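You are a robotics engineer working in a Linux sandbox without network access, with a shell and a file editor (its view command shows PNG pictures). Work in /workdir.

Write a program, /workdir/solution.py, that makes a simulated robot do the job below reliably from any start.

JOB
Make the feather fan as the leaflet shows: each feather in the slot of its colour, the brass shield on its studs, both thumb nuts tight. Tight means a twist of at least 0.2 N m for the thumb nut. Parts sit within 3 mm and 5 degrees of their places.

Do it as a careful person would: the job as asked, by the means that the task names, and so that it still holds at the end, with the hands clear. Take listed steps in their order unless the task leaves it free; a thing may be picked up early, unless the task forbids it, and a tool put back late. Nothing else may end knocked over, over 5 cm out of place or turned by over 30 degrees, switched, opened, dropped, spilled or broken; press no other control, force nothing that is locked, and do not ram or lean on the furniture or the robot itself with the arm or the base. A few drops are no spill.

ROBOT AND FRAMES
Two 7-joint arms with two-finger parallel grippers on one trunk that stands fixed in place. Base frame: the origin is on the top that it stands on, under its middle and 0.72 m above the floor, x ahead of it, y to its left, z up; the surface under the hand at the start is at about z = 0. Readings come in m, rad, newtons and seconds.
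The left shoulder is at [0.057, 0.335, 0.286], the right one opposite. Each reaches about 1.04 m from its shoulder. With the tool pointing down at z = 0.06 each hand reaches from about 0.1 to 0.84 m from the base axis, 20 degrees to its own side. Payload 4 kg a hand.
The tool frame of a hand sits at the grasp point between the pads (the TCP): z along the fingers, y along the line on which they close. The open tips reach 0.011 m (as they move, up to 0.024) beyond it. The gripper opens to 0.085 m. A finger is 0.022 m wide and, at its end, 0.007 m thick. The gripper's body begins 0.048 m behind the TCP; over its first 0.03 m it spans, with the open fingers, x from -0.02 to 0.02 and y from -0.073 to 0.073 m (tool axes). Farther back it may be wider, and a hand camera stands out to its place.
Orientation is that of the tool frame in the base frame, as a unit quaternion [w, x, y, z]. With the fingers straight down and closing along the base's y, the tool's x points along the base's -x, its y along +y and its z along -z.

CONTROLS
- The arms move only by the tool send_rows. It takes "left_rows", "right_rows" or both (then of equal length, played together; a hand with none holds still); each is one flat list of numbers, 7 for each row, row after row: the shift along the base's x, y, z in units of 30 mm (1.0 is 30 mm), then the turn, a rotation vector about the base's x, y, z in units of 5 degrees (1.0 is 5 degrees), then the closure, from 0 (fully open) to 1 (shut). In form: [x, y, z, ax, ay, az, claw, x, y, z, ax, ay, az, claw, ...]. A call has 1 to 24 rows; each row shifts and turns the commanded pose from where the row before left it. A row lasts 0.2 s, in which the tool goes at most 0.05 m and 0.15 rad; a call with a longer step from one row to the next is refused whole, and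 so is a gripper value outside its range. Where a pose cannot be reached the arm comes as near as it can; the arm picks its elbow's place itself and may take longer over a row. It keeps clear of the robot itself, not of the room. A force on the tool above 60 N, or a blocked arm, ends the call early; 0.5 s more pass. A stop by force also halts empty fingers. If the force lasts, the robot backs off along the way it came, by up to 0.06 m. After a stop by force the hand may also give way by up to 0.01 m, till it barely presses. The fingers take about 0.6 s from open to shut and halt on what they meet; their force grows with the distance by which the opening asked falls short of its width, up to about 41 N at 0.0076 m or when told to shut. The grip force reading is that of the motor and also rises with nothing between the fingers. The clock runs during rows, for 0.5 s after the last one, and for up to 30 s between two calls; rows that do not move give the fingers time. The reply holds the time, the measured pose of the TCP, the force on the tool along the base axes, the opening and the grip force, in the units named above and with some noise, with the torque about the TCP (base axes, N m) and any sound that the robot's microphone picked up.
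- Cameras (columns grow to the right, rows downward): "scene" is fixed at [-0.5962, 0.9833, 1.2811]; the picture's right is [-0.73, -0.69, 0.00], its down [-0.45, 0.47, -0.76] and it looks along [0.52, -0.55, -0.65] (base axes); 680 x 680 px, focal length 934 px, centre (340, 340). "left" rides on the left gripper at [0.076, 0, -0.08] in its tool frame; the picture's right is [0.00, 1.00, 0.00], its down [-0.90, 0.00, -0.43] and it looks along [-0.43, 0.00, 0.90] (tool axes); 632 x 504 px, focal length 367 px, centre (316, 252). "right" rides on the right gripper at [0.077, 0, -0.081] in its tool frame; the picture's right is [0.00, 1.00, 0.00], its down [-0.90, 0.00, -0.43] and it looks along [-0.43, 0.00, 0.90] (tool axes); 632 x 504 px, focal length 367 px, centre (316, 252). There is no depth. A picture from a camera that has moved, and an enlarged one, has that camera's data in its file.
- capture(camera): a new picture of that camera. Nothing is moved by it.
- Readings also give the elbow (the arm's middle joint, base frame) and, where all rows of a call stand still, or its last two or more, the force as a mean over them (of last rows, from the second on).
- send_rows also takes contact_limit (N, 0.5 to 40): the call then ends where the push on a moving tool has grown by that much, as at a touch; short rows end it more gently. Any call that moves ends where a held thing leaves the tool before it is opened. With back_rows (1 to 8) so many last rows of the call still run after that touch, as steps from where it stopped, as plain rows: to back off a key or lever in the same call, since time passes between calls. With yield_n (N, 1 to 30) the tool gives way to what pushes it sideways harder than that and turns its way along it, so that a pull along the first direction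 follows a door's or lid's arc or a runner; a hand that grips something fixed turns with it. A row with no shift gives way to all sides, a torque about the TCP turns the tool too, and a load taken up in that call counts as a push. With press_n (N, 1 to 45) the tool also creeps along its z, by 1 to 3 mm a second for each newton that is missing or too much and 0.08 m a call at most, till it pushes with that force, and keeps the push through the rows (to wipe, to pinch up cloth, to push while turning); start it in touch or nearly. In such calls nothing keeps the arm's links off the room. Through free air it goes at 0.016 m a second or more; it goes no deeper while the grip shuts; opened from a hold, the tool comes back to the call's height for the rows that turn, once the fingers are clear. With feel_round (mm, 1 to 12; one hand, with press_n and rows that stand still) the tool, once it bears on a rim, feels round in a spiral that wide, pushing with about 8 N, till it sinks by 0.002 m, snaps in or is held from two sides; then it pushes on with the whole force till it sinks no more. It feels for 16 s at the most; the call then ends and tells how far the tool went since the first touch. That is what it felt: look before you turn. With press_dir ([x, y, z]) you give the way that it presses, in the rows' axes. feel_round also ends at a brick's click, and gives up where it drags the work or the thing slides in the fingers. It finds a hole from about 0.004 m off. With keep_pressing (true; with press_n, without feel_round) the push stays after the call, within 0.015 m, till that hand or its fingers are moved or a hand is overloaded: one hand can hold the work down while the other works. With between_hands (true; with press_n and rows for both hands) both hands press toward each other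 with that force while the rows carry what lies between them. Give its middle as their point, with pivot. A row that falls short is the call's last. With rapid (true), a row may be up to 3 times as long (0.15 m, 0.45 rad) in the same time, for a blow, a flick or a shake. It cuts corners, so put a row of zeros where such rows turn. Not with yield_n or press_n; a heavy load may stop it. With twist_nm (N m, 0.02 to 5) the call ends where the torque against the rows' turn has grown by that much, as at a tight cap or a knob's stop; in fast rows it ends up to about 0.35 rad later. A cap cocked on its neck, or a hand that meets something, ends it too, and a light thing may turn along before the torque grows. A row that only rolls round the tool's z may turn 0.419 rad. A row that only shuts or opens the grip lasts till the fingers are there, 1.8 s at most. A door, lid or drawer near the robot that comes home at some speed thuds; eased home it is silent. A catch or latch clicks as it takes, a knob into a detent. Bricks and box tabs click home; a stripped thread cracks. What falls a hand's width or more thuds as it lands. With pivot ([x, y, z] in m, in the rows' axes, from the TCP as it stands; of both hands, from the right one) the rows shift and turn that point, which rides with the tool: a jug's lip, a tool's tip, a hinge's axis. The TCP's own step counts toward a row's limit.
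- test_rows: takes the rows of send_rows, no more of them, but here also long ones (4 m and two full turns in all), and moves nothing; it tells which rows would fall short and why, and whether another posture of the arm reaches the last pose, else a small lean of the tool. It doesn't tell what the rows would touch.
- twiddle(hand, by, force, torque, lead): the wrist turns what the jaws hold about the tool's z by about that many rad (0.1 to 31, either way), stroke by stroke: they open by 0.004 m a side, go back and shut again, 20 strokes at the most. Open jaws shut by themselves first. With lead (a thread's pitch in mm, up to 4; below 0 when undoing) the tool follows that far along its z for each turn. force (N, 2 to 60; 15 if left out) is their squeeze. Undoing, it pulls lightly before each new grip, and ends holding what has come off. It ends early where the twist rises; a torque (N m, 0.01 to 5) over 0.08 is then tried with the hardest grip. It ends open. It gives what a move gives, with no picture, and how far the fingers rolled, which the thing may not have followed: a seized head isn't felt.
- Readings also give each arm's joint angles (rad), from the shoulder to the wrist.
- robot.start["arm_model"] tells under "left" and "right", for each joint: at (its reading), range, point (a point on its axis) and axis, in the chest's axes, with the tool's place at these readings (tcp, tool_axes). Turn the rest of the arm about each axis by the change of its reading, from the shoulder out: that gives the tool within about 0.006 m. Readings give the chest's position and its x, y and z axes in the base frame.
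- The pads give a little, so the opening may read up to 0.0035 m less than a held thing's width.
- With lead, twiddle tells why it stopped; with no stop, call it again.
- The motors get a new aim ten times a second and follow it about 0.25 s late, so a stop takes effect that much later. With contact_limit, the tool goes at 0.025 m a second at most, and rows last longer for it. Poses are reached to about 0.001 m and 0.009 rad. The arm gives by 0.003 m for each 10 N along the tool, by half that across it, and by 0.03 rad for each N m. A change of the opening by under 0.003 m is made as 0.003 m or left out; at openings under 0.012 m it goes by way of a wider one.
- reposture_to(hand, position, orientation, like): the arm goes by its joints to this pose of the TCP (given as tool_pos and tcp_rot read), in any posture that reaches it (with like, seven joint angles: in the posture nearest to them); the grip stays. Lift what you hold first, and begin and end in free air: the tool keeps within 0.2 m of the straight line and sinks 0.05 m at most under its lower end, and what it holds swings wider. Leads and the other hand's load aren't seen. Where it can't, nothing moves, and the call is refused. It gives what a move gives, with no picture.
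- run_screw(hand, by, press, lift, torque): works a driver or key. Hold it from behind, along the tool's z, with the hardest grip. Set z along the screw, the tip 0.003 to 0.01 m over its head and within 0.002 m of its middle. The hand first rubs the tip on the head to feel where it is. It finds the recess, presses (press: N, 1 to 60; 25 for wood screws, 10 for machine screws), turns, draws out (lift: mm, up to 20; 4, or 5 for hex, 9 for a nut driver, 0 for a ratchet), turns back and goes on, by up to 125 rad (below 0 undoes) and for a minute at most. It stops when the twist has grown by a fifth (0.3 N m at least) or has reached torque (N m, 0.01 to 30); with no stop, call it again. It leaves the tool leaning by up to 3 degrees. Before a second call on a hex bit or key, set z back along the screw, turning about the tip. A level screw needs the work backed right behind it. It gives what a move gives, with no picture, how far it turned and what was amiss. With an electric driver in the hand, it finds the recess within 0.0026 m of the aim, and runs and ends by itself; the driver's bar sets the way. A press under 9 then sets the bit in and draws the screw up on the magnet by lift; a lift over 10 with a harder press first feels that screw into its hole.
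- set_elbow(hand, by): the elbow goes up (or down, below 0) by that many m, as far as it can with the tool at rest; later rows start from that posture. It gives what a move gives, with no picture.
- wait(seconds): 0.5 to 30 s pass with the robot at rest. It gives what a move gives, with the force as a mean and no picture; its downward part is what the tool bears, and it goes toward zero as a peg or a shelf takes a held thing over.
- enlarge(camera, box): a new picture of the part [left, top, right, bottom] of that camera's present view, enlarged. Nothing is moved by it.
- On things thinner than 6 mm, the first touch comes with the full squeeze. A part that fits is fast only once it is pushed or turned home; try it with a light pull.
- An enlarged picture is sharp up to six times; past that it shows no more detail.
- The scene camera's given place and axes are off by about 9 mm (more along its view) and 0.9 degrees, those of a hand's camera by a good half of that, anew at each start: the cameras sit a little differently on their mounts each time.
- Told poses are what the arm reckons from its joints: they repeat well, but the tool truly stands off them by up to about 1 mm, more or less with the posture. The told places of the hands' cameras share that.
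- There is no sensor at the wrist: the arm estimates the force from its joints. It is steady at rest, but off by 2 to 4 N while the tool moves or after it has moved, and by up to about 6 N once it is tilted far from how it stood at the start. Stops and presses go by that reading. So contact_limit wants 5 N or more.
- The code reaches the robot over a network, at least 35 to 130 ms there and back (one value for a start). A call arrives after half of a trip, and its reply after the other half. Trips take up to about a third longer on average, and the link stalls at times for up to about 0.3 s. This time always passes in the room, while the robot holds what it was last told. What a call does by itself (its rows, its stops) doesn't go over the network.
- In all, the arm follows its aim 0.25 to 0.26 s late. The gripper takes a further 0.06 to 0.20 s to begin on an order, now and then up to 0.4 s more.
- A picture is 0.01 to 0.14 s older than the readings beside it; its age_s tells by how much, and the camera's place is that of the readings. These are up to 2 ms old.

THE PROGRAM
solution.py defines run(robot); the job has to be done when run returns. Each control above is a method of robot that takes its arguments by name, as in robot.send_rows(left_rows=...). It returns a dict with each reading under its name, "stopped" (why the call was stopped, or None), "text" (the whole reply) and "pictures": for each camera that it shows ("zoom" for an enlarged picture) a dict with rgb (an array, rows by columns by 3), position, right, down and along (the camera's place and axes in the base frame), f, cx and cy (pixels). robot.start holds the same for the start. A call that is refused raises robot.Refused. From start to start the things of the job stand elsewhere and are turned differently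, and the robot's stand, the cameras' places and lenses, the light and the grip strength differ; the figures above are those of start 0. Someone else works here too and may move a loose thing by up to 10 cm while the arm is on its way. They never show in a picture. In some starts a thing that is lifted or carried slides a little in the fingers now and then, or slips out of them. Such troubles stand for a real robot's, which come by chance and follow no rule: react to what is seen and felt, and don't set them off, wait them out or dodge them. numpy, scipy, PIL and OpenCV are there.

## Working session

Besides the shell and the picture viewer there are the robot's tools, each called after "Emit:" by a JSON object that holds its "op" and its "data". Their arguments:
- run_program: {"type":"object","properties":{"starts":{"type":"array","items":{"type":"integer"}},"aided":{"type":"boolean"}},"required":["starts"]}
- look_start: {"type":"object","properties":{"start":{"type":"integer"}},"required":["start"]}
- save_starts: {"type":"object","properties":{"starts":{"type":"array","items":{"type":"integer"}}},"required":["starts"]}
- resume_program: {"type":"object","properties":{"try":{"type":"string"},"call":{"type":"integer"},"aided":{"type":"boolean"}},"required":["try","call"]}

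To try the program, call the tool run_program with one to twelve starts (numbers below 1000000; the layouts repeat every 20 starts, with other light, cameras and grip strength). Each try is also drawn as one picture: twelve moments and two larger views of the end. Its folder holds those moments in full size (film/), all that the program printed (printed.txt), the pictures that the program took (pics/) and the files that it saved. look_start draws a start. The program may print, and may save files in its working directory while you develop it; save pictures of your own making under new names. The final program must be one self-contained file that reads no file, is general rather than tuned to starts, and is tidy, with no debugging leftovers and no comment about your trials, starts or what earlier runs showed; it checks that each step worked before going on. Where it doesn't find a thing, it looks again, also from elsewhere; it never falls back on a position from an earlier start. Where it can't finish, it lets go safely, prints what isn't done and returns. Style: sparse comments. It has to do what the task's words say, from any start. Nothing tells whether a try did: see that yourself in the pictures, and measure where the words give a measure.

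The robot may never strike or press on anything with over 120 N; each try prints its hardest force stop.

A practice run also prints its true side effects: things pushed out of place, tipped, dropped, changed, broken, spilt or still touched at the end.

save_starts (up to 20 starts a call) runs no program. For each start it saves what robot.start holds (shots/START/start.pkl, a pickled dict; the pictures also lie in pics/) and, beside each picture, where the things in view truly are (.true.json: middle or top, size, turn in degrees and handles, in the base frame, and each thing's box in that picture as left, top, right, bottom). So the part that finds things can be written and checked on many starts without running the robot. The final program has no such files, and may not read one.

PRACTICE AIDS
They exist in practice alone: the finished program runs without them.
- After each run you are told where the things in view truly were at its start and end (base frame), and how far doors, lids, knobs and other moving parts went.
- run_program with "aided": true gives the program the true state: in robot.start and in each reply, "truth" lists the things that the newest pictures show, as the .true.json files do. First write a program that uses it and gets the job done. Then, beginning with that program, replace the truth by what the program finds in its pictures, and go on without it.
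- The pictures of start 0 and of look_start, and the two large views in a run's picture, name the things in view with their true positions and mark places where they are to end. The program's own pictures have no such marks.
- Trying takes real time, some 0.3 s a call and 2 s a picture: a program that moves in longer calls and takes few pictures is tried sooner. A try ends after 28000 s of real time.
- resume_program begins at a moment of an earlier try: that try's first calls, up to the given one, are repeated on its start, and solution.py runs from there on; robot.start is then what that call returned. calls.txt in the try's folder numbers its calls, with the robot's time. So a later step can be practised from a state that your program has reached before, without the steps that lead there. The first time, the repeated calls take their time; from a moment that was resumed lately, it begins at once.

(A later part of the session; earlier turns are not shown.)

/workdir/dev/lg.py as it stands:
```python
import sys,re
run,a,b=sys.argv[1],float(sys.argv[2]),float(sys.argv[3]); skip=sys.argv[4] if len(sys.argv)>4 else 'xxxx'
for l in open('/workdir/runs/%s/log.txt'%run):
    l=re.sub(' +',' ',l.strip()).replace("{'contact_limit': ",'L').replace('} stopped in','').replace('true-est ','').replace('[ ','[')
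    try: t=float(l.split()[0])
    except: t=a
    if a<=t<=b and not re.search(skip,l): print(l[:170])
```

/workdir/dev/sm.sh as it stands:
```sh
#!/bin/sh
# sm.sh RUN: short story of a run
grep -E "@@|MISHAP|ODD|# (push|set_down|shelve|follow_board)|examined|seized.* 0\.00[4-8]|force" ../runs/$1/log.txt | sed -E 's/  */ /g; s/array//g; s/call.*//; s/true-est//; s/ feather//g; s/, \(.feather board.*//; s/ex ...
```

Emit:
{"op": "run_program", "data": {"starts": [91,92,93,94,95,96,97,98,99,100,101,102], "aided": true}}

```text
start 91: the program ran to its end; ended at 1507 s after 652 calls; force stops 0; side effects: none; picture: runs/027_start91/film.png
truly, at the start (base frame, m): marble fan foot middle [0.31, 0.085, 0.045], turned -90.0 degrees; red feather middle [0.3, 0.389, 0.098], turned -90.0 degrees; green feather middle [0.38, 0.419, 0.098], turned -90.0 degrees; brown feather middle [0.3, 0.265, 0.098], turned -90.0 degrees; brown feather middle [0.38, 0.295, 0.098], turned -90.0 degrees; green feather middle [0.38, 0.357, 0.098], turned -90.0 degrees; red feather middle [0.3, 0.327, 0.098], turned -90.0 degrees; yellow feather middle [0.38, -0.265, 0.076], turned -90.0 degrees; blue feather middle [0.3, -0.235, 0.076], turned -90.0 degrees; white feather middle [0.38, -0.327, 0.076], turned -90.0 degrees; blue feather middle [0.3, -0.359, 0.076], turned -90.0 degrees; yellow feather middle [0.3, -0.297, 0.076], turned -90.0 degrees; brass shield middle [0.215, -0.29, 0.044], turned -90.0 degrees; thumb nut middle [0.215, 0.27, 0.016], turned -90.0 degrees; thumb nut middle [0.215, 0.34, 0.016], turned -90.0 degrees; feather fan leaflet middle [0.595, -0.3, 0.133], turned -90.0 degrees
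truly, at the end (base frame, m): marble fan foot middle [0.309, 0.087, 0.045], turned -90.0 degrees; red feather middle [0.356, -0.008, 0.111], turned -90.0 degrees; green feather middle [0.356, 0.148, 0.132], turned -90.0 degrees; brown feather middle [0.358, 0.11, 0.144], turned -90.0 degrees; brown feather middle [0.357, 0.062, 0.144], turned -90.0 degrees; green feather middle [0.357, 0.025, 0.132], turned -90.0 degrees; red feather middle [0.357, 0.18, 0.111], turned -90.0 degrees; yellow feather middle [0.328, 0.152, 0.104], turned -90.0 degrees; blue feather middle [0.328, 0.122, 0.119], turned -90.0 degrees; white feather middle [0.331, 0.089, 0.124], turned -90.0 degrees; blue feather middle [0.328, 0.051, 0.119], turned -90.0 degrees; yellow feather middle [0.329, 0.021, 0.104], turned -90.0 degrees; brass shield middle [0.282, 0.087, 0.057], turned -91.0 degrees; thumb nut middle [0.271, 0.019, 0.04], turned -87.0 degrees; thumb nut middle [0.271, 0.155, 0.04], turned -106.0 degrees; blue duster middle [0.587, 0.42, 0.018], its own corners [[0.578, 0.432, 0.001], [0.553, 0.339, 0.001], [0.671, 0.401, 0.001], [0.606, 0.533, 0.001]], 28% lying open
The fan is finished.

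start 92: the program ran to its end; ended at 1227 s after 565 calls; force stops 0; side effects: none; picture: runs/027_start92/film.png
truly, at the start (base frame, m): marble fan foot middle [0.31, 0.085, 0.045], turned -90.0 degrees; red feather middle [0.3, 0.389, 0.098], turned -90.0 degrees; green feather middle [0.38, 0.419, 0.098], turned -90.0 degrees; brown feather middle [0.3, 0.265, 0.098], turned -90.0 degrees; brown feather middle [0.38, 0.295, 0.098], turned -90.0 degrees; green feather middle [0.38, 0.357, 0.098], turned -90.0 degrees; red feather middle [0.3, 0.327, 0.098], turned -90.0 degrees; yellow feather middle [0.38, -0.265, 0.076], turned -90.0 degrees; blue feather middle [0.3, -0.235, 0.076], turned -90.0 degrees; white feather middle [0.38, -0.327, 0.076], turned -90.0 degrees; blue feather middle [0.3, -0.359, 0.076], turned -90.0 degrees; yellow feather middle [0.3, -0.297, 0.076], turned -90.0 degrees; brass shield middle [0.215, -0.29, 0.044], turned -90.0 degrees; thumb nut middle [0.215, 0.27, 0.016], turned -90.0 degrees; thumb nut middle [0.215, 0.34, 0.016], turned -90.0 degrees; feather fan leaflet middle [0.595, -0.3, 0.133], turned -90.0 degrees
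truly, at the end (base frame, m): marble fan foot middle [0.311, 0.083, 0.045], turned -90.0 degrees; red feather middle [0.359, -0.01, 0.111], turned -90.0 degrees; green feather middle [0.359, 0.145, 0.132], turned -90.0 degrees; brown feather middle [0.36, 0.107, 0.144], turned -90.0 degrees; brown feather middle [0.359, 0.059, 0.144], turned -90.0 degrees; green feather middle [0.359, 0.022, 0.132], turned -90.0 degrees; red feather middle [0.356, 0.177, 0.111], turned -90.0 degrees; yellow feather middle [0.33, 0.149, 0.104], turned -90.0 degrees; blue feather middle [0.329, 0.119, 0.119], turned -90.0 degrees; white feather middle [0.329, 0.083, 0.124], turned -90.0 degrees; blue feather middle [0.332, 0.048, 0.119], turned -90.0 degrees; yellow feather middle [0.331, 0.018, 0.104], turned -90.0 degrees; brass shield middle [0.284, 0.082, 0.057], turned -90.0 degrees; thumb nut middle [0.272, 0.151, 0.04], turned -92.0 degrees; thumb nut middle [0.273, 0.015, 0.04], turned -130.0 degrees; blue duster middle [0.587, 0.42, 0.018], its own corners [[0.578, 0.432, 0.001], [0.553, 0.339, 0.001], [0.671, 0.402, 0.001], [0.605, 0.533, 0.001]], 28% lying open
The fan is finished.

start 93: the program ran to its end; ended at 1336 s after 705 calls; force stops 0; side effects: none; picture: runs/027_start93/film.png
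truly, at the start (base frame, m): marble fan foot middle [0.31, 0.085, 0.045], turned -90.0 degrees; red feather middle [0.3, 0.389, 0.098], turned -90.0 degrees; green feather middle [0.38, 0.419, 0.098], turned -90.0 degrees; brown feather middle [0.3, 0.265, 0.098], turned -90.0 degrees; brown feather middle [0.38, 0.295, 0.098], turned -90.0 degrees; green feather middle [0.38, 0.357, 0.098], turned -90.0 degrees; red feather middle [0.3, 0.327, 0.098], turned -90.0 degrees; yellow feather middle [0.38, -0.265, 0.076], turned -90.0 degrees; blue feather middle [0.3, -0.235, 0.076], turned -90.0 degrees; white feather middle [0.38, -0.327, 0.076], turned -90.0 degrees; blue feather middle [0.3, -0.359, 0.076], turned -90.0 degrees; yellow feather middle [0.3, -0.297, 0.076], turned -90.0 degrees; brass shield middle [0.215, -0.29, 0.044], turned -90.0 degrees; thumb nut middle [0.215, 0.27, 0.016], turned -90.0 degrees; thumb nut middle [0.215, 0.34, 0.016], turned -90.0 degrees; feather fan leaflet middle [0.595, -0.3, 0.133], turned -90.0 degrees
truly, at the end (base frame, m): marble fan foot middle [0.32, 0.091, 0.045], turned -95.0 degrees; red feather middle [0.361, -0.007, 0.111], turned -95.0 degrees; green feather middle [0.364, 0.026, 0.132], turned -95.0 degrees; brown feather middle [0.371, 0.111, 0.144], turned -95.0 degrees; brown feather middle [0.363, 0.063, 0.144], turned -95.0 degrees; green feather middle [0.371, 0.148, 0.132], turned -95.0 degrees; red feather middle [0.373, 0.181, 0.111], turned -95.0 degrees; yellow feather middle [0.334, 0.024, 0.104], turned -95.0 degrees; blue feather middle [0.339, 0.054, 0.119], turned -95.0 degrees; white feather middle [0.342, 0.091, 0.124], turned -95.0 degrees; blue feather middle [0.342, 0.125, 0.119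], turned -95.0 degrees; yellow feather middle [0.342, 0.155, 0.104], turned -95.0 degrees; brass shield middle [0.294, 0.092, 0.057], turned -94.0 degrees; thumb nut middle [0.277, 0.026, 0.04], turned -93.0 degrees; thumb nut middle [0.278, 0.224, 0.021], turned -176.0 degrees; blue duster middle [0.587, 0.42, 0.018], its own corners [[0.578, 0.432, 0.001], [0.553, 0.339, 0.001], [0.671, 0.401, 0.001], [0.606, 0.533, 0.001]], 28% lying open
Not done: tightening the second thumb nut

start 94: the program ran to its end; ended at 1222 s after 560 calls; force stops 0; side effects: none; picture: runs/027_start94/film.png
truly, at the start (base frame, m): marble fan foot middle [0.31, 0.085, 0.045], turned -90.0 degrees; red feather middle [0.3, 0.389, 0.098], turned -90.0 degrees; green feather middle [0.38, 0.419, 0.098], turned -90.0 degrees; brown feather middle [0.3, 0.265, 0.098], turned -90.0 degrees; brown feather middle [0.38, 0.295, 0.098], turned -90.0 degrees; green feather middle [0.38, 0.357, 0.098], turned -90.0 degrees; red feather middle [0.3, 0.327, 0.098], turned -90.0 degrees; yellow feather middle [0.38, -0.265, 0.076], turned -90.0 degrees; blue feather middle [0.3, -0.235, 0.076], turned -90.0 degrees; white feather middle [0.38, -0.327, 0.076], turned -90.0 degrees; blue feather middle [0.3, -0.359, 0.076], turned -90.0 degrees; yellow feather middle [0.3, -0.297, 0.076], turned -90.0 degrees; brass shield middle [0.215, -0.29, 0.044], turned -90.0 degrees; thumb nut middle [0.215, 0.27, 0.016], turned -90.0 degrees; thumb nut middle [0.215, 0.34, 0.016], turned -90.0 degrees; blue duster middle [0.587, 0.42, 0.018], its own corners [[0.578, 0.432, 0.001], [0.553, 0.339, 0.001], [0.671, 0.401, 0.001], [0.606, 0.533, 0.001]], 28% lying open
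truly, at the end (base frame, m): marble fan foot middle [0.31, 0.083, 0.045], turned -90.0 degrees; red feather middle [0.36, -0.011, 0.111], turned -90.0 degrees; green feather middle [0.361, 0.144, 0.132], turned -90.0 degrees; brown feather middle [0.359, 0.107, 0.144], turned -90.0 degrees; brown feather middle [0.359, 0.059, 0.144], turned -90.0 degrees; green feather middle [0.359, 0.022, 0.132], turned -90.0 degrees; red feather middle [0.357, 0.177, 0.111], turned -90.0 degrees; yellow feather middle [0.331, 0.148, 0.104], turned -90.0 degrees; blue feather middle [0.329, 0.119, 0.119], turned -90.0 degrees; white feather middle [0.332, 0.083, 0.124], turned -90.0 degrees; blue feather middle [0.33, 0.047, 0.119], turned -90.0 degrees; yellow feather middle [0.331, 0.018, 0.104], turned -90.0 degrees; brass shield middle [0.285, 0.082, 0.057], turned -90.0 degrees; thumb nut middle [0.272, 0.015, 0.04], turned -87.0 degrees; thumb nut middle [0.273, 0.151, 0.04], turned -127.0 degrees; feather fan leaflet middle [0.595, -0.3, 0.133], turned -90.0 degrees
The fan is finished.

start 95: the program ran to its end; ended at 1267 s after 561 calls; force stops 0; side effects: none; picture: runs/027_start95/film.png
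truly, at the start (base frame, m): marble fan foot middle [0.31, 0.085, 0.045], turned -90.0 degrees; red feather middle [0.3, 0.389, 0.098], turned -90.0 degrees; green feather middle [0.38, 0.419, 0.098], turned -90.0 degrees; brown feather middle [0.3, 0.265, 0.098], turned -90.0 degrees; brown feather middle [0.38, 0.295, 0.098], turned -90.0 degrees; green feather middle [0.38, 0.357, 0.098], turned -90.0 degrees; red feather middle [0.3, 0.327, 0.098], turned -90.0 degrees; yellow feather middle [0.38, -0.265, 0.076], turned -90.0 degrees; blue feather middle [0.3, -0.235, 0.076], turned -90.0 degrees; white feather middle [0.38, -0.327, 0.076], turned -90.0 degrees; blue feather middle [0.3, -0.359, 0.076], turned -90.0 degrees; yellow feather middle [0.3, -0.297, 0.076], turned -90.0 degrees; brass shield middle [0.215, -0.29, 0.044], turned -90.0 degrees; thumb nut middle [0.215, 0.27, 0.016], turned -90.0 degrees; thumb nut middle [0.215, 0.34, 0.016], turned -90.0 degrees; feather fan leaflet middle [0.595, -0.3, 0.133], turned -90.0 degrees
truly, at the end (base frame, m): marble fan foot middle [0.31, 0.085, 0.045], turned -90.0 degrees; red feather middle [0.359, -0.009, 0.111], turned -90.0 degrees; green feather middle [0.36, 0.146, 0.132], turned -90.0 degrees; brown feather middle [0.359, 0.109, 0.144], turned -90.0 degrees; brown feather middle [0.357, 0.061, 0.144], turned -90.0 degrees; green feather middle [0.355, 0.023, 0.132], turned -90.0 degrees; red feather middle [0.359, 0.179, 0.111], turned -90.0 degrees; yellow feather middle [0.329, 0.15, 0.104], turned -90.0 degrees; blue feather middle [0.33, 0.12, 0.119], turned -90.0 degrees; white feather middle [0.329, 0.084, 0.124], turned -90.0 degrees; blue feather middle [0.329, 0.049, 0.119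], turned -90.0 degrees; yellow feather middle [0.331, 0.019, 0.104], turned -90.0 degrees; brass shield middle [0.284, 0.086, 0.057], turned -90.0 degrees; thumb nut middle [0.272, 0.017, 0.04], turned -82.0 degrees; thumb nut middle [0.272, 0.153, 0.04], turned -122.0 degrees; blue duster middle [0.587, 0.42, 0.018], its own corners [[0.578, 0.432, 0.001], [0.553, 0.339, 0.001], [0.671, 0.402, 0.001], [0.605, 0.533, 0.001]], 28% lying open
The fan is finished.

start 96: the program ran to its end; ended at 1335 s after 591 calls; force stops 0; side effects: none; picture: runs/027_start96/film.png
truly, at the start (base frame, m): marble fan foot middle [0.31, 0.085, 0.045], turned -90.0 degrees; red feather middle [0.3, 0.389, 0.098], turned -90.0 degrees; green feather middle [0.38, 0.419, 0.098], turned -90.0 degrees; brown feather middle [0.3, 0.265, 0.098], turned -90.0 degrees; brown feather middle [0.38, 0.295, 0.098], turned -90.0 degrees; green feather middle [0.38, 0.357, 0.098], turned -90.0 degrees; red feather middle [0.3, 0.327, 0.098], turned -90.0 degrees; yellow feather middle [0.38, -0.265, 0.076], turned -90.0 degrees; blue feather middle [0.3, -0.235, 0.076], turned -90.0 degrees; white feather middle [0.38, -0.327, 0.076], turned -90.0 degrees; blue feather middle [0.3, -0.359, 0.076], turned -90.0 degrees; yellow feather middle [0.3, -0.297, 0.076], turned -90.0 degrees; brass shield middle [0.215, -0.29, 0.044], turned -90.0 degrees; thumb nut middle [0.215, 0.27, 0.016], turned -90.0 degrees; thumb nut middle [0.215, 0.34, 0.016], turned -90.0 degrees; feather fan leaflet middle [0.595, -0.3, 0.133], turned -90.0 degrees
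truly, at the end (base frame, m): marble fan foot middle [0.31, 0.084, 0.045], turned -90.0 degrees; red feather middle [0.358, -0.01, 0.111], turned -90.0 degrees; green feather middle [0.36, 0.145, 0.132], turned -90.0 degrees; brown feather middle [0.357, 0.108, 0.144], turned -90.0 degrees; brown feather middle [0.355, 0.06, 0.144], turned -90.0 degrees; green feather middle [0.358, 0.023, 0.132], turned -90.0 degrees; red feather middle [0.356, 0.178, 0.111], turned -90.0 degrees; yellow feather middle [0.329, 0.149, 0.104], turned -90.0 degrees; blue feather middle [0.329, 0.12, 0.119], turned -90.0 degrees; white feather middle [0.332, 0.085, 0.124], turned -90.0 degrees; blue feather middle [0.332, 0.048, 0.119], turned -90.0 degrees; yellow feather middle [0.329, 0.019, 0.104], turned -90.0 degrees; brass shield middle [0.284, 0.085, 0.057], turned -91.0 degrees; thumb nut middle [0.272, 0.152, 0.04], turned -53.0 degrees; thumb nut middle [0.272, 0.016, 0.04], turned -52.0 degrees; feather fan leaflet middle [0.595, -0.3, 0.133], turned -90.0 degrees
The fan is finished.

start 97: the program ran to its end; ended at 2009 s after 793 calls; force stops 0; side effects: none; picture: runs/027_start97/film.png
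truly, at the start (base frame, m): marble fan foot middle [0.31, 0.085, 0.045], turned -90.0 degrees; red feather middle [0.3, 0.389, 0.098], turned -90.0 degrees; green feather middle [0.38, 0.419, 0.098], turned -90.0 degrees; brown feather middle [0.3, 0.265, 0.098], turned -90.0 degrees; brown feather middle [0.38, 0.295, 0.098], turned -90.0 degrees; green feather middle [0.38, 0.357, 0.098], turned -90.0 degrees; red feather middle [0.3, 0.327, 0.098], turned -90.0 degrees; yellow feather middle [0.38, -0.265, 0.076], turned -90.0 degrees; blue feather middle [0.3, -0.235, 0.076], turned -90.0 degrees; white feather middle [0.38, -0.327, 0.076], turned -90.0 degrees; blue feather middle [0.3, -0.359, 0.076], turned -90.0 degrees; yellow feather middle [0.3, -0.297, 0.076], turned -90.0 degrees; brass shield middle [0.215, -0.29, 0.044], turned -90.0 degrees; thumb nut middle [0.215, 0.27, 0.016], turned -90.0 degrees; thumb nut middle [0.215, 0.34, 0.016], turned -90.0 degrees; blue duster middle [0.587, 0.42, 0.018], its own corners [[0.578, 0.432, 0.001], [0.553, 0.339, 0.001], [0.671, 0.401, 0.001], [0.606, 0.533, 0.001]], 28% lying open
truly, at the end (base frame, m): marble fan foot middle [0.323, 0.091, 0.045], turned -92.0 degrees; red feather middle [0.368, -0.004, 0.111], turned 88.0 degrees; green feather middle [0.373, 0.151, 0.132], turned -92.0 degrees; brown feather middle [0.372, 0.114, 0.144], turned -92.0 degrees; brown feather middle [0.367, 0.066, 0.144], turned -92.0 degrees; green feather middle [0.373, 0.029, 0.132], turned 88.0 degrees; red feather middle [0.371, 0.184, 0.111], turned -92.0 degrees; yellow feather middle [0.34, 0.026, 0.104], turned -92.0 degrees; blue feather middle [0.341, 0.055, 0.119], turned -92.0 degrees; white feather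 middle [0.342, 0.091, 0.124], turned -92.0 degrees; blue feather middle [0.344, 0.126, 0.119], turned -92.0 degrees; yellow feather middle [0.343, 0.156, 0.104], turned -92.0 degrees; brass shield middle [0.297, 0.092, 0.057], turned -92.0 degrees; thumb nut middle [0.287, 0.16, 0.04], turned -52.0 degrees; thumb nut middle [0.283, 0.024, 0.04], turned -119.0 degrees; blue duster middle [0.588, 0.42, 0.018], its own corners [[0.578, 0.432, 0.001], [0.554, 0.34, 0.001], [0.671, 0.401, 0.001], [0.606, 0.533, 0.001]], 28% lying open
The fan is finished.

start 98: the program ran to its end; ended at 1578 s after 672 calls; force stops 0; side effects: none; picture: runs/027_start98/film.png
truly, at the start (base frame, m): marble fan foot middle [0.31, 0.085, 0.045], turned -90.0 degrees; red feather middle [0.3, 0.389, 0.098], turned -90.0 degrees; green feather middle [0.38, 0.419, 0.098], turned -90.0 degrees; brown feather middle [0.3, 0.265, 0.098], turned -90.0 degrees; brown feather middle [0.38, 0.295, 0.098], turned -90.0 degrees; green feather middle [0.38, 0.357, 0.098], turned -90.0 degrees; red feather middle [0.3, 0.327, 0.098], turned -90.0 degrees; yellow feather middle [0.38, -0.265, 0.076], turned -90.0 degrees; blue feather middle [0.3, -0.235, 0.076], turned -90.0 degrees; white feather middle [0.38, -0.327, 0.076], turned -90.0 degrees; blue feather middle [0.3, -0.359, 0.076], turned -90.0 degrees; yellow feather middle [0.3, -0.297, 0.076], turned -90.0 degrees; brass shield middle [0.215, -0.29, 0.044], turned -90.0 degrees; thumb nut middle [0.215, 0.27, 0.016], turned -90.0 degrees; thumb nut middle [0.215, 0.34, 0.016], turned -90.0 degrees; feather fan leaflet middle [0.595, -0.3, 0.133], turned -90.0 degrees
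truly, at the end (base frame, m): marble fan foot middle [0.31, 0.085, 0.045], turned -90.0 degrees; red feather middle [0.358, -0.009, 0.111], turned -90.0 degrees; green feather middle [0.359, 0.147, 0.132], turned -90.0 degrees; brown feather middle [0.358, 0.109, 0.144], turned -90.0 degrees; brown feather middle [0.358, 0.061, 0.144], turned -90.0 degrees; green feather middle [0.354, 0.024, 0.132], turned -90.0 degrees; red feather middle [0.356, 0.179, 0.111], turned -90.0 degrees; yellow feather middle [0.33, 0.151, 0.104], turned -90.0 degrees; blue feather middle [0.33, 0.05, 0.119], turned -90.0 degrees; white feather middle [0.331, 0.085, 0.124], turned 90.0 degrees; blue feather middle [0.331, 0.121, 0.119], turned -90.0 degrees; yellow feather middle [0.33, 0.02, 0.104], turned -90.0 degrees; brass shield middle [0.283, 0.085, 0.057], turned -90.0 degrees; thumb nut middle [0.271, 0.017, 0.04], turned -81.0 degrees; thumb nut middle [0.272, 0.153, 0.04], turned -119.0 degrees; blue duster middle [0.587, 0.42, 0.018], its own corners [[0.578, 0.432, 0.001], [0.553, 0.339, 0.001], [0.671, 0.402, 0.001], [0.605, 0.533, 0.001]], 28% lying open
The fan is finished.

start 99: the program ran to its end; ended at 1224 s after 556 calls; force stops 0; side effects: none; picture: runs/027_start99/film.png
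truly, at the start (base frame, m): marble fan foot middle [0.31, 0.085, 0.045], turned -90.0 degrees; red feather middle [0.3, 0.389, 0.098], turned -90.0 degrees; green feather middle [0.38, 0.419, 0.098], turned -90.0 degrees; brown feather middle [0.3, 0.265, 0.098], turned -90.0 degrees; brown feather middle [0.38, 0.295, 0.098], turned -90.0 degrees; green feather middle [0.38, 0.357, 0.098], turned -90.0 degrees; red feather middle [0.3, 0.327, 0.098], turned -90.0 degrees; yellow feather middle [0.38, -0.265, 0.076], turned -90.0 degrees; blue feather middle [0.3, -0.235, 0.076], turned -90.0 degrees; white feather middle [0.38, -0.327, 0.076], turned -90.0 degrees; blue feather middle [0.3, -0.359, 0.076], turned -90.0 degrees; yellow feather middle [0.3, -0.297, 0.076], turned -90.0 degrees; brass shield middle [0.215, -0.29, 0.044], turned -90.0 degrees; thumb nut middle [0.215, 0.27, 0.016], turned -90.0 degrees; thumb nut middle [0.215, 0.34, 0.016], turned -90.0 degrees; feather fan leaflet middle [0.595, -0.3, 0.133], turned -90.0 degrees
truly, at the end (base frame, m): marble fan foot middle [0.31, 0.086, 0.045], turned -90.0 degrees; red feather middle [0.36, -0.008, 0.111], turned -90.0 degrees; green feather middle [0.36, 0.147, 0.132], turned -90.0 degrees; brown feather middle [0.357, 0.11, 0.144], turned -90.0 degrees; brown feather middle [0.36, 0.061, 0.144], turned -90.0 degrees; green feather middle [0.359, 0.024, 0.132], turned -90.0 degrees; red feather middle [0.357, 0.179, 0.111], turned -90.0 degrees; yellow feather middle [0.329, 0.151, 0.104], turned -90.0 degrees; blue feather middle [0.329, 0.121, 0.119], turned -90.0 degrees; white feather middle [0.331, 0.086, 0.124], turned -90.0 degrees; blue feather middle [0.33, 0.05, 0.119],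 turned -90.0 degrees; yellow feather middle [0.33, 0.02, 0.104], turned -90.0 degrees; brass shield middle [0.283, 0.087, 0.057], turned -90.0 degrees; thumb nut middle [0.271, 0.018, 0.04], turned -88.0 degrees; thumb nut middle [0.272, 0.154, 0.04], turned -125.0 degrees; blue duster middle [0.587, 0.42, 0.018], its own corners [[0.578, 0.432, 0.001], [0.553, 0.339, 0.001], [0.671, 0.401, 0.001], [0.606, 0.533, 0.001]], 28% lying open
The fan is finished.

start 100: the program ran to its end; ended at 1338 s after 577 calls; force stops 0; side effects: none; picture: runs/027_start100/film.png
truly, at the start (base frame, m): marble fan foot middle [0.31, 0.085, 0.045], turned -90.0 degrees; red feather middle [0.3, 0.389, 0.098], turned -90.0 degrees; green feather middle [0.38, 0.419, 0.098], turned -90.0 degrees; brown feather middle [0.3, 0.265, 0.098], turned -90.0 degrees; brown feather middle [0.38, 0.295, 0.098], turned -90.0 degrees; green feather middle [0.38, 0.357, 0.098], turned -90.0 degrees; red feather middle [0.3, 0.327, 0.098], turned -90.0 degrees; yellow feather middle [0.38, -0.265, 0.076], turned -90.0 degrees; blue feather middle [0.3, -0.235, 0.076], turned -90.0 degrees; white feather middle [0.38, -0.327, 0.076], turned -90.0 degrees; blue feather middle [0.3, -0.359, 0.076], turned -90.0 degrees; yellow feather middle [0.3, -0.297, 0.076], turned -90.0 degrees; brass shield middle [0.215, -0.29, 0.044], turned -90.0 degrees; thumb nut middle [0.215, 0.27, 0.016], turned -90.0 degrees; thumb nut middle [0.215, 0.34, 0.016], turned -90.0 degrees; feather board middle [0.33, 0.0, 0.016], turned -90.0 degrees
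truly, at the end (base frame, m): marble fan foot middle [0.31, 0.085, 0.045], turned -90.0 degrees; red feather middle [0.358, -0.009, 0.111], turned -90.0 degrees; green feather middle [0.36, 0.024, 0.132], turned -90.0 degrees; brown feather middle [0.358, 0.109, 0.144], turned -90.0 degrees; brown feather middle [0.358, 0.061, 0.144], turned -90.0 degrees; green feather middle [0.357, 0.146, 0.132], turned -90.0 degrees; red feather middle [0.355, 0.179, 0.111], turned -90.0 degrees; yellow feather middle [0.329, 0.15, 0.104], turned -90.0 degrees; blue feather middle [0.331, 0.121, 0.119], turned -90.0 degrees; white feather middle [0.328, 0.085, 0.124], turned -90.0 degrees; blue feather middle [0.328, 0.049, 0.119], turned -90.0 degrees; yellow feather middle [0.329, 0.02, 0.104], turned -90.0 degrees; brass shield middle [0.284, 0.084, 0.057], turned -90.0 degrees; thumb nut middle [0.271, 0.017, 0.04], turned -81.0 degrees; thumb nut middle [0.272, 0.153, 0.04], turned -129.0 degrees; blue duster middle [0.587, 0.42, 0.018], its own corners [[0.578, 0.432, 0.001], [0.553, 0.339, 0.001], [0.671, 0.401, 0.001], [0.606, 0.533, 0.001]], 28% lying open
The fan is finished.

start 101: the program ran to its end; ended at 1584 s after 683 calls; force stops 0; side effects: none; picture: runs/027_start101/film.png
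truly, at the start (base frame, m): marble fan foot middle [0.31, 0.085, 0.045], turned -90.0 degrees; red feather middle [0.3, 0.389, 0.098], turned -90.0 degrees; green feather middle [0.38, 0.419, 0.098], turned -90.0 degrees; brown feather middle [0.3, 0.265, 0.098], turned -90.0 degrees; brown feather middle [0.38, 0.295, 0.098], turned -90.0 degrees; green feather middle [0.38, 0.357, 0.098], turned -90.0 degrees; red feather middle [0.3, 0.327, 0.098], turned -90.0 degrees; yellow feather middle [0.38, -0.265, 0.076], turned -90.0 degrees; blue feather middle [0.3, -0.235, 0.076], turned -90.0 degrees; white feather middle [0.38, -0.327, 0.076], turned -90.0 degrees; blue feather middle [0.3, -0.359, 0.076], turned -90.0 degrees; yellow feather middle [0.3, -0.297, 0.076], turned -90.0 degrees; brass shield middle [0.215, -0.29, 0.044], turned -90.0 degrees; thumb nut middle [0.215, 0.27, 0.016], turned -90.0 degrees; thumb nut middle [0.215, 0.34, 0.016], turned -90.0 degrees; feather fan leaflet middle [0.606, -0.312, 0.133], turned -90.0 degrees
truly, at the end (base frame, m): marble fan foot middle [0.31, 0.085, 0.045], turned -90.0 degrees; red feather middle [0.358, -0.009, 0.111], turned -90.0 degrees; green feather middle [0.359, 0.146, 0.132], turned -90.0 degrees; brown feather middle [0.355, 0.109, 0.144], turned -90.0 degrees; brown feather middle [0.361, 0.06, 0.144], turned -90.0 degrees; green feather middle [0.359, 0.023, 0.132], turned -90.0 degrees; red feather middle [0.36, 0.178, 0.111], turned -90.0 degrees; yellow feather middle [0.329, 0.15, 0.104], turned -90.0 degrees; blue feather middle [0.33, 0.12, 0.119], turned -90.0 degrees; white feather middle [0.332, 0.084, 0.124], turned -90.0 degrees; blue feather middle [0.332, 0.049, 0.119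], turned 90.0 degrees; yellow feather middle [0.33, 0.019, 0.104], turned -90.0 degrees; brass shield middle [0.284, 0.085, 0.057], turned -90.0 degrees; thumb nut middle [0.272, 0.017, 0.04], turned -85.0 degrees; thumb nut middle [0.272, 0.153, 0.04], turned -123.0 degrees; blue duster middle [0.587, 0.42, 0.018], its own corners [[0.578, 0.432, 0.001], [0.553, 0.339, 0.001], [0.671, 0.401, 0.001], [0.606, 0.533, 0.001]], 28% lying open
The fan is finished.

start 102: the program ran to its end; ended at 1265 s after 566 calls; force stops 0; side effects: none; picture: runs/027_start102/film.png
truly, at the start (base frame, m): marble fan foot middle [0.31, 0.085, 0.045], turned -90.0 degrees; red feather middle [0.3, 0.389, 0.098], turned -90.0 degrees; green feather middle [0.38, 0.419, 0.098], turned -90.0 degrees; brown feather middle [0.3, 0.265, 0.098], turned -90.0 degrees; brown feather middle [0.38, 0.295, 0.098], turned -90.0 degrees; green feather middle [0.38, 0.357, 0.098], turned -90.0 degrees; red feather middle [0.3, 0.327, 0.098], turned -90.0 degrees; yellow feather middle [0.38, -0.265, 0.076], turned -90.0 degrees; blue feather middle [0.3, -0.235, 0.076], turned -90.0 degrees; white feather middle [0.38, -0.327, 0.076], turned -90.0 degrees; blue feather middle [0.3, -0.359, 0.076], turned -90.0 degrees; yellow feather middle [0.3, -0.297, 0.076], turned -90.0 degrees; brass shield middle [0.215, -0.29, 0.044], turned -90.0 degrees; thumb nut middle [0.215, 0.27, 0.016], turned -90.0 degrees; thumb nut middle [0.215, 0.34, 0.016], turned -90.0 degrees; feather fan leaflet middle [0.606, -0.282, 0.133], turned -90.0 degrees
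truly, at the end (base frame, m): marble fan foot middle [0.31, 0.085, 0.045], turned -90.0 degrees; red feather middle [0.358, -0.009, 0.111], turned -90.0 degrees; green feather middle [0.359, 0.146, 0.132], turned -90.0 degrees; brown feather middle [0.356, 0.109, 0.144], turned -90.0 degrees; brown feather middle [0.355, 0.06, 0.144], turned -90.0 degrees; green feather middle [0.357, 0.023, 0.132], turned -90.0 degrees; red feather middle [0.358, 0.178, 0.111], turned -90.0 degrees; yellow feather middle [0.329, 0.15, 0.104], turned -90.0 degrees; blue feather middle [0.329, 0.12, 0.119], turned -90.0 degrees; white feather middle [0.329, 0.084, 0.124], turned -90.0 degrees; blue feather middle [0.329, 0.049, 0.119], turned -90.0 degrees; yellow feather middle [0.329, 0.019, 0.104], turned -90.0 degrees; brass shield middle [0.283, 0.085, 0.057], turned -90.0 degrees; thumb nut middle [0.272, 0.153, 0.04], turned -55.0 degrees; thumb nut middle [0.272, 0.017, 0.04], turned -54.0 degrees; blue duster middle [0.587, 0.42, 0.018], its own corners [[0.578, 0.432, 0.001], [0.553, 0.339, 0.001], [0.671, 0.402, 0.001], [0.605, 0.533, 0.001]], 28% lying open
The fan is finished.
```

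```bash
cd /workdir/dev; cp j1.py old/j1_027.py; cp k1.py old/k1_027.py; for s in 91 92 93 94 95 96 97 98 99 100 101 102; do echo == $s; ./sm.sh 027_start$s 130 | grep -v "finds no way" | awk '!seen[substr($0,8)]++' | head -24; done
```

```text
== 91
 869.8 MISHAP fetch a thumb nut is not to be found [0.0852, 0.0848]
 889.4 ODD [('feather board', [0.33, 0.0, 0.016], -90.0, 0)]
1181.4 MISHAP fetch the thumb nut slipped in the right hand [0.0852, 0.0]
== 92
== 93
1042.7 MISHAP sight_nut the thumb nut is not on its stud [0.0343, 0.034]
1060.7 ODD [('marble fan foot', [0.32, 0.091, 0.045], -95.0, 0), ('brown', [0.371, 0.111, 0.144], -95.0, 12), ('green', [0.371, 0.
1064.5 MISHAP sight_nut the thumb nut is not on its stud [0.0343, 0.0337]
1129.2 MISHAP sight_nut the thumb nut is not on its stud [0.0343, 0.0343]
== 94
== 95
== 96
== 97
 153.3 slip red left [0.0, 0.0851]
 165.1 ODD [('red', [0.336, 0.196, 0.043], -3.0, 68)
 208.8 ex 339.7, 258. , 18.2, yaw -3.0 tilt 68')
 304.2 slip green left [0.0, 0.0205]
 320.5 ODD [('green', [0.465, 0.18, 0.013], -144.0, 93)
 375.4 ex 426.4, 234.8, 16.4, 97.6, yaw -144.0 tilt 93')
 417.1 # set_down 
 482.6 ex  350. , -133.2, yaw 91.0 tilt 92')
 534.9 slip green left [0.0, 0.0851]
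 556.3 ODD [('green', [0.304, -0.145, 0.014], 81.0, 92)
 589.0 ex  371.4, -155.7, 16.2, yaw 81.0 tilt 92')
 659.7 ODD [('green', [0.431, 0.165, 0.024], 65.0, 82)
 713.1 ex 491.6, 135.6, 14.6, -20.8, yaw 65.0 tilt 82')
1082.8 MISHAP insert the yellow slipped in the left hand [0.0029, 0.0208]
1097.0 slip yellow left [0.0, 0.0208]
1117.4 # follow_board 
1164.3 ODD [('marble fan foot', [0.324, 0.09, 0.045], -91.0, 0), ('yellow', [0.32, 0.268, 0.076], -91.0, 2)
1205.8 ex 319. , 269.5, 30.8, yaw -91.0 tilt 2')
== 98
 602.1 slip white left [0.0, 0.0196]
 624.1 ODD [('white', [0.418, -0.189, 0.014], -80.0, 93)
 659.0 ex  375. , -196.9, yaw -80.0 tilt 93')
 685.1 # set_down 
 752.3 ex  410.7, -151.3, 17.7, yaw 91.0 tilt 93')
== 99
== 100
== 101
 213.5 slip brown left [0.0, 0.0851]
 229.2 ODD [('brown', [0.431, 0.001, 0.014], -150.0, 92)
 272.7 ex 398.1, 59.7, 15.5, 92.4, yaw -150.0 tilt 92')
 780.3 slip blue left [0.0, 0.0203]
 797.7 ODD [('blue', [0.46, -0.231, 0.014], -45.0, 94)
 831.3 ex  429. , -263.2, yaw -45.0 tilt 94')
== 102
```

```bash
cd /workdir/dev; python lg.py 027_start93 985 1070 'search' | cut -c1-200; echo; python lg.py 027_start91 780 1260 'search find_foot|stop .*twist' | cut -c1-170 | head -70
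```

```text
986.4 align 180 sight_nut<start_nut 0.20 [-0.6 0.6 -0.2 0. 0. 0. ]
986.4 align 181 sight_nut<start_nut 0.20 [-0.5 0.3 -3. 0. 0. 0. ]
986.4 align 182 sight_nut<start_nut 0.21 [-0.6 0.2 -5.8 0. 0. 0. ]
986.4 nut gap 0.2 [([0.259, 0.172, 0.039], -103.0, 15)]
986.4 # tighten call 469 real 2897
987.4 align 183 sight_nut<tighten 0.20 [-0.7 0.7 -0.1 0. 0. 0. ]
987.4 align 184 sight_nut<tighten 0.19 [-0.5 0.3 -3. 0. 0. 0. ]
987.4 align 185 sight_nut<tighten 0.19 [-0.7 0.2 -5.7 0. 0. 0. ]
987.4 nut gap -0.1 [([0.259, 0.172, 0.039], -103.0, 15)]
997.2 stop {'twist_nm': 0.45 row 4 (right hand): the held thing left the tool; the commanded pose is now the F [-2.0, -1.0, 3.8] o 0.0
1042.7 align 186 sight_nut<tighten 0.05 [0.1 -0.3 -0.2 0. 0. 0. ]
1042.7 align 187 sight_nut<tighten 0.04 [0. -0.1 -0.1 0. 0. 0. ]
1042.7 align 188 sight_nut<tighten 0.04 [0.1 0. 0.6 0. 0. 0. ]
1042.7 MISHAP sight_nut the thumb nut is not on its stud [0.0343, 0.034]
1042.7 the thumb nut is not on its stud
1042.7 # let_go call 491 real 3070
1045.9 # follow_foot call 492 real 3075
1049.1 align 189 sight_dots<follow_foot 0.24 [-0.2 -0. -1.2 -0.2 -0.1 0.1]
1051.4 align 190 sight_dots<follow_foot 0.17 [0.2 0.4 1.5 0.1 -0. -0.1]
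1060.7 ODD [('marble fan foot', [0.32, 0.091, 0.045], -95.0, 0), ('brown feather', [0.371, 0.111, 0.144], -95.0, 12), ('green feather', [0.371, 0.148, 0.132], -95.0, 28),
1060.7 # tighten call 504 real 3102
1064.5 align 191 sight_nut<tighten 0.04 [0. -0.1 -0.8 0. 0. 0. ]
1064.5 align 192 sight_nut<tighten 0.05 [0. 0. 0.3 0. 0. 0. ]
1064.5 align 193 sight_nut<tighten 0.04 [-0.1 0.2 -0.1 0. 0. 0. ]
1064.5 MISHAP sight_nut the thumb nut is not on its stud [0.0343, 0.0337]
1064.5 the thumb nut is not on its stud
1064.5 # let_go call 507 real 3108
1067.7 # follow_foot call 508 real 3112

782.3 stop L7 row 7 ( F [-0.2, 1.3, -2.5] o 0.018
787.7 align 154 fit_shield<persist 0.43 [-0.3 0.1 1.7 0.8 -1.4 0. ]
787.7 # start_nut call 367 real 2204
838.3 search find_nuts<seek brass [('0.52', 297, 12, 41), ('0.51', 300, -362, 39), ('0.50', 299, -336, 40), ('0.50', 299, -316, 39)]
838.3 align 155 find_nuts<seek 0.17 [0. 0.5 -0. 0. 0. 0. ]
838.3 align 156 find_nuts<seek 0.18 [0.4 0.4 -0.1 0. 0. 0. ]
838.3 align 157 find_nuts<seek 0.14 [1. -0.8 -0.3 0. 0. 0. ]
838.3 align 158 find_nuts<seek 0.14 [0.8 1. -0.8 0. 0. 0. ]
869.8 search find_nuts<seek brass [('0.59', 217, 270, 12), ('0.57', 216, 342, 14), ('0.50', 271, 157, 40), ('0.50', 378, 398, 39)]
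869.8 align 159 find_nuts<seek 0.25 [-0.1 0.7 0.6 0. 0. 0. ]
869.8 align 160 find_nuts<seek 0.26 [-0.2 0.8 0.6 0. 0. 0. ]
869.8 align 161 find_nuts<seek 0.19 [0.5 -1. -0.2 0. 0. 0. ]
869.8 align 162 find_nuts<seek 0.16 [1. 0.3 0.4 0. 0. 0. ]
869.8 MISHAP fetch a thumb nut is not to be found [0.0852, 0.0848]
869.8 a thumb nut is not to be found
869.8 # let_go call 388 real 2334
869.8 # follow_foot call 388 real 2334
889.4 align 163 sight_dots<follow_foot 0.44 [-0.7 0. -4. -0.2 0.1 0.6]
889.4 ODD [('feather board', [0.33, 0.0, 0.016], -90.0, 0)]
889.4 # start_nut call 395 real 2366
917.5 search find_nuts<seek brass [('0.81', 215, 271, 23), ('0.81', 215, 341, 23), ('0.46', 270, 156, 39), ('0.45', 268, 19, 39)]
917.5 align 164 find_nuts<seek 0.46 [-0. -0.2 -0.2 0. 0. 0. ]
917.5 align 165 find_nuts<seek 0.46 [-0.2 -0. -0.1 0. 0. 0. ]
917.5 align 166 find_nuts<seek 0.19 [0.8 -0.1 0.4 0. 0. 0. ]
917.5 align 167 find_nuts<seek 0.18 [-0.3 0. -0.7 0. 0. 0. ]
938.6 align 168 fetch<start_nut 0.44 [1.1 0.5 -0.9 -0.3 0.2 0.1]
942.9 align 169 fetch<start_nut 0.48 [0.4 -0.1 -0.7 -0. 0.4 0. ]
947.3 seized right (14, 8) 0.0248 35.5
949.9 fetched thumb nut right (15, 8) 0.0248
949.9 route right 1 0.21 m 0.7 rad x 0.24-0.26 z<0.11 q6 0.9 0.5
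952.5 align 170 refit<start_nut 0.46 [0.7 -0.5 -1.4 0.1 1. -0. ]
952.5 align 171 sight_studs<start_nut 0.32 [0.1 0. 0. 0. 0. 0. ]
959.3 align 172 sight_nut<start_nut 0.14 [-0.4 -0.1 -1.9 0. 0. 0. ]
959.3 align 173 sight_nut<start_nut 0.32 [0.2 0.4 3.1 0. 0. 0. ]
959.3 align 174 sight_nut<start_nut 0.32 [0.1 0.4 0.3 0. 0. 0. ]
959.3 nut gap 6.1 [([0.272, 0.017, 0.046], -67.0, 0)]
959.3 # tighten call 421 real 2492
960.5 align 175 sight_nut<tighten 0.15 [-0.3 -0.1 -1.9 0. 0. 0. ]
960.5 align 176 sight_nut<tighten 0.32 [0.3 0.5 3. 0. 0. 0. ]
960.5 align 177 sight_nut<tighten 0.32 [0.2 0.4 0.3 0. 0. 0. ]
960.5 nut gap 6.0 [([0.272, 0.017, 0.046], -67.0, 0)]
1017.2 align 178 sight_nut<tighten 0.32 [-0.3 1. 4.2 0. 0. 0. ]
1017.2 align 179 sight_nut<tighten 0.32 [-0.3 0.9 1.3 0. 0. 0. ]
1017.2 align 180 sight_nut<tighten 0.28 [-0.3 0.2 -1. 0. 0. 0. ]
1017.2 nut gap 4.3 [([0.272, 0.017, 0.045], 12.0, 0)]
1073.7 align 181 sight_nut<tighten 0.26 [-0.2 0.7 3.1 0. 0. 0. ]
1073.7 align 182 sight_nut<tighten 0.31 [-0.6 1.2 -0. 0. 0. 0. ]
1073.7 align 183 sight_nut<tighten 0.26 [-0.4 0.6 -2.6 0. 0. 0. ]
1073.7 nut gap 3.0 [([0.271, 0.017, 0.043], 88.0, 0)]
1129.4 align 184 sight_nut<tighten 0.25 [-0.4 0.9 1. 0. 0. 0. ]
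1129.4 align 185 sight_nut<tighten 0.25 [-0.5 0.8 -1.8 0. 0. 0. ]
1129.4 align 186 sight_nut<tighten 0.24 [-0.6 0.7 -4.5 0. 0. 0. ]
1129.4 nut gap 1.0 [([0.271, 0.018, 0.041], 168.0, 0)]
1165.0 align 187 sight_nut<tighten 0.29 [-0.8 1.1 0.5 0. 0. 0. ]
1165.0 align 188 sight_nut<tighten 0.25 [-0.7 0.7 -2.1 0. 0. 0. ]
1165.0 align 189 sight_nut<tighten 0.25 [-0.8 0.6 -4.8 0. 0. 0. ]
1165.0 nut gap 0.5 [([0.271, 0.018, 0.04], -87.0, 0)]
1165.0 # start_nut call 499 real 3120
1170.8 align 190 fetch<start_nut 0.51 [0.8 1. -1.3 -0.4 0. -0.1]
1175.2 align 191 fetch<start_nut 0.48 [-0.3 -0.1 -0.3 -0.2 0.2 0. ]
1179.5 seized right (58, 8) 0.0252 35.9
1179.5 stop { row 7 (right hand): the held thing left the tool; the commanded pose is now the F [0.1, 1.4, 0.2] o 0.0
1181.4 MISHAP fetch the thumb nut slipped in the right hand [0.0852, 0.0]
1181.4 the thumb nut slipped in the right hand
1181.4 # let_go call 509 real 3158
1185.4 # follow_foot call 511 real 3165
1189.8 align 192 sight_dots<follow_foot 0.45 [-0.4 0.7 -0.6 0.1 0.1 -0.2]
1189.8 ODD [('feather board', [0.33, 0.0, 0.016], -90.0, 0)]
1189.8 # start_nut call 517 real 3179
1211.8 REFUSED reposture_to it found no way there; nothing moved [0.55, -0.58, 0.11, 2.36, 0.06, 1.36, 2.67] [-1.3, 0.62, -1.66, 2.0, 0.44, 1.6, 2.58]
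```

```bash
cd /workdir/dev; python lg.py 027_start97 1040 1170 'search' | cut -c1-200; python lg.py 027_start97 589 662 'search' | cut -c1-200 | tail -28
```

```text
1043.4 released 0.02
1043.4 align 183 sight_seated<deliver 0.59 [-0.9 -0.5 -1.1 0.1 -0.8 0. ]
1043.4 DONE [-0.7 -4.3 -0.7] yaw -90.0 tilt 20
1043.4 ## yellow [299.0, -298.0] -> [301.0, 265.0] left (-105, 42) call 406 real 2518
1053.5 align 184 sight_racked<transfer 0.33 [2.4 1.5 -0.5 0. 0. -0. ]
1053.5 share 0.76 yellow
1057.3 seized left (-105, 42) 0.0115 33.1
1060.5 route left 3 0.87 m 2.2 rad x 0.31-0.45 z<0.29 q6 0.8 1.4
1076.4 align 185 sight_tang<insert 0.38 [-0.3 0.4 -0.4 0.2 0.5 -0.2]
1076.4 align 186 sight_tang<insert 0.38 [0.1 0. -0.1 0. 0.1 0. ]
1078.8 align 187 sight_tang<insert 0.33 [-0.3 0.1 -0.3 0.1 -0.3 0.1]
1078.8 align 188 sight_tang<insert 0.33 [0.1 -0. -0.2 0.1 0.6 0.1]
1078.8 align 189 sight_socket<insert 0.37 [-0. 0.5 0.3 0. 0. -0. ]
1078.8 held [0.2 0.3 -1.4] yaw -90.0 tilt 1 o 0.0115
1080.4 stop L10 row 9 ( F [-0.5, 5.6, 2.6] o 0.0029
1082.8 MISHAP insert the yellow feather slipped in the left hand [0.0029, 0.0208]
1084.8 the yellow feather slipped in the left hand
1084.8 # let_go call 423 real 2619
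1084.8 # set_down call 423 real 2619
1084.8 stop L8 row 3 ( F [-3.3, 1.3, -13.0] o 0.0029
1086.1 route left 3 0.79 m 2.1 rad x 0.30-0.51 z<0.27 q6 1.3 1.6
1086.1 stop {} stopped (left hand): the held thing left the tool; the commanded pose is now the measured F [0.8, 0.6, 0.8] o 0.0
1097.0 MISHAP go the yellow feather slipped in the left hand [0.0, 0.0208]
1097.0 the yellow feather slipped in the left hand
1097.0 # let_go call 425 real 2673
1101.1 # follow_foot call 427 real 2682
1114.5 align 190 sight_dots<follow_foot 0.22 [-0.4 0.1 -3. 0. -0.1 -0.1]
1117.4 align 191 sight_dots<follow_foot 0.54 [-0.7 -0.2 -0.4 -0. -0.1 0.2]
1117.4 # follow_board call 434 real 2707
1164.3 ODD [('marble fan foot', [0.324, 0.09, 0.045], -91.0, 0), ('yellow feather', [0.32, 0.268, 0.076], -91.0, 2), ('feather board', [0.342, 0.004, 0.016], -91.0, 0)]
1164.3 # fill call 454 real 2787
1164.3 # recover call 454 real 2787
589.0 align 85 examine<recover 0.50 [371.4 -155.7 16.2 -7.1 -91.7 -7.8]
589.0 examined (array([371.4, -155.7, 16.2, -124.2, 9.6, 120. ]), '[-0.1 0.5 1.3] yaw 81.0 tilt 92')
589.0 adopt False
589.0 # redraw call 191 real 1376
589.0 # pick_up call 191 real 1376
619.4 align 86 pick_up<recover 0.52 [1.1 -0.2 0.2 -0.2 0.5 0.3]
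626.6 seized left (180, 30) 0.0122 33.0
629.0 route left 3 0.84 m 2.9 rad x 0.34-0.49 z<0.33 q6 -1.2 1.4
636.5 REFUSED reposture_to it found no way there; nothing moved [0.28, 0.3, 0.01, 1.96, -0.59, 0.62, 0.45] [1.25, 0.02, 0.0, 2.23, -1.7, -0.58, 0.58]
636.5 REFUSED reposture_to it found no way there; nothing moved [0.76, 0.16, 0.01, 2.1, -1.14, 0.02, 0.51] [1.25, 0.02, 0.0, 2.23, -1.7, -0.58, 0.58]
642.6 stop {} stopped (left hand): the held thing left the tool; the commanded pose is now the measured F [-0.9, 1.8, -1.5] o 0.0
644.5 MISHAP go the green feather slipped in the left hand [0.0, 0.0851]
644.5 the green feather slipped in the left hand
644.5 # let_go call 208 real 1495
648.6 # follow_foot call 210 real 1503
659.7 align 87 sight_dots<follow_foot 0.57 [-0.2 -0.1 0.2 -0.1 -0.1 -0.2]
659.7 ODD [('green feather', [0.431, 0.165, 0.024], 65.0, 82), ('feather board', [0.33, 0.0, 0.016], -90.0, 0)]
659.7 # fill call 216 real 1525
659.7 # recover call 216 real 1525
```

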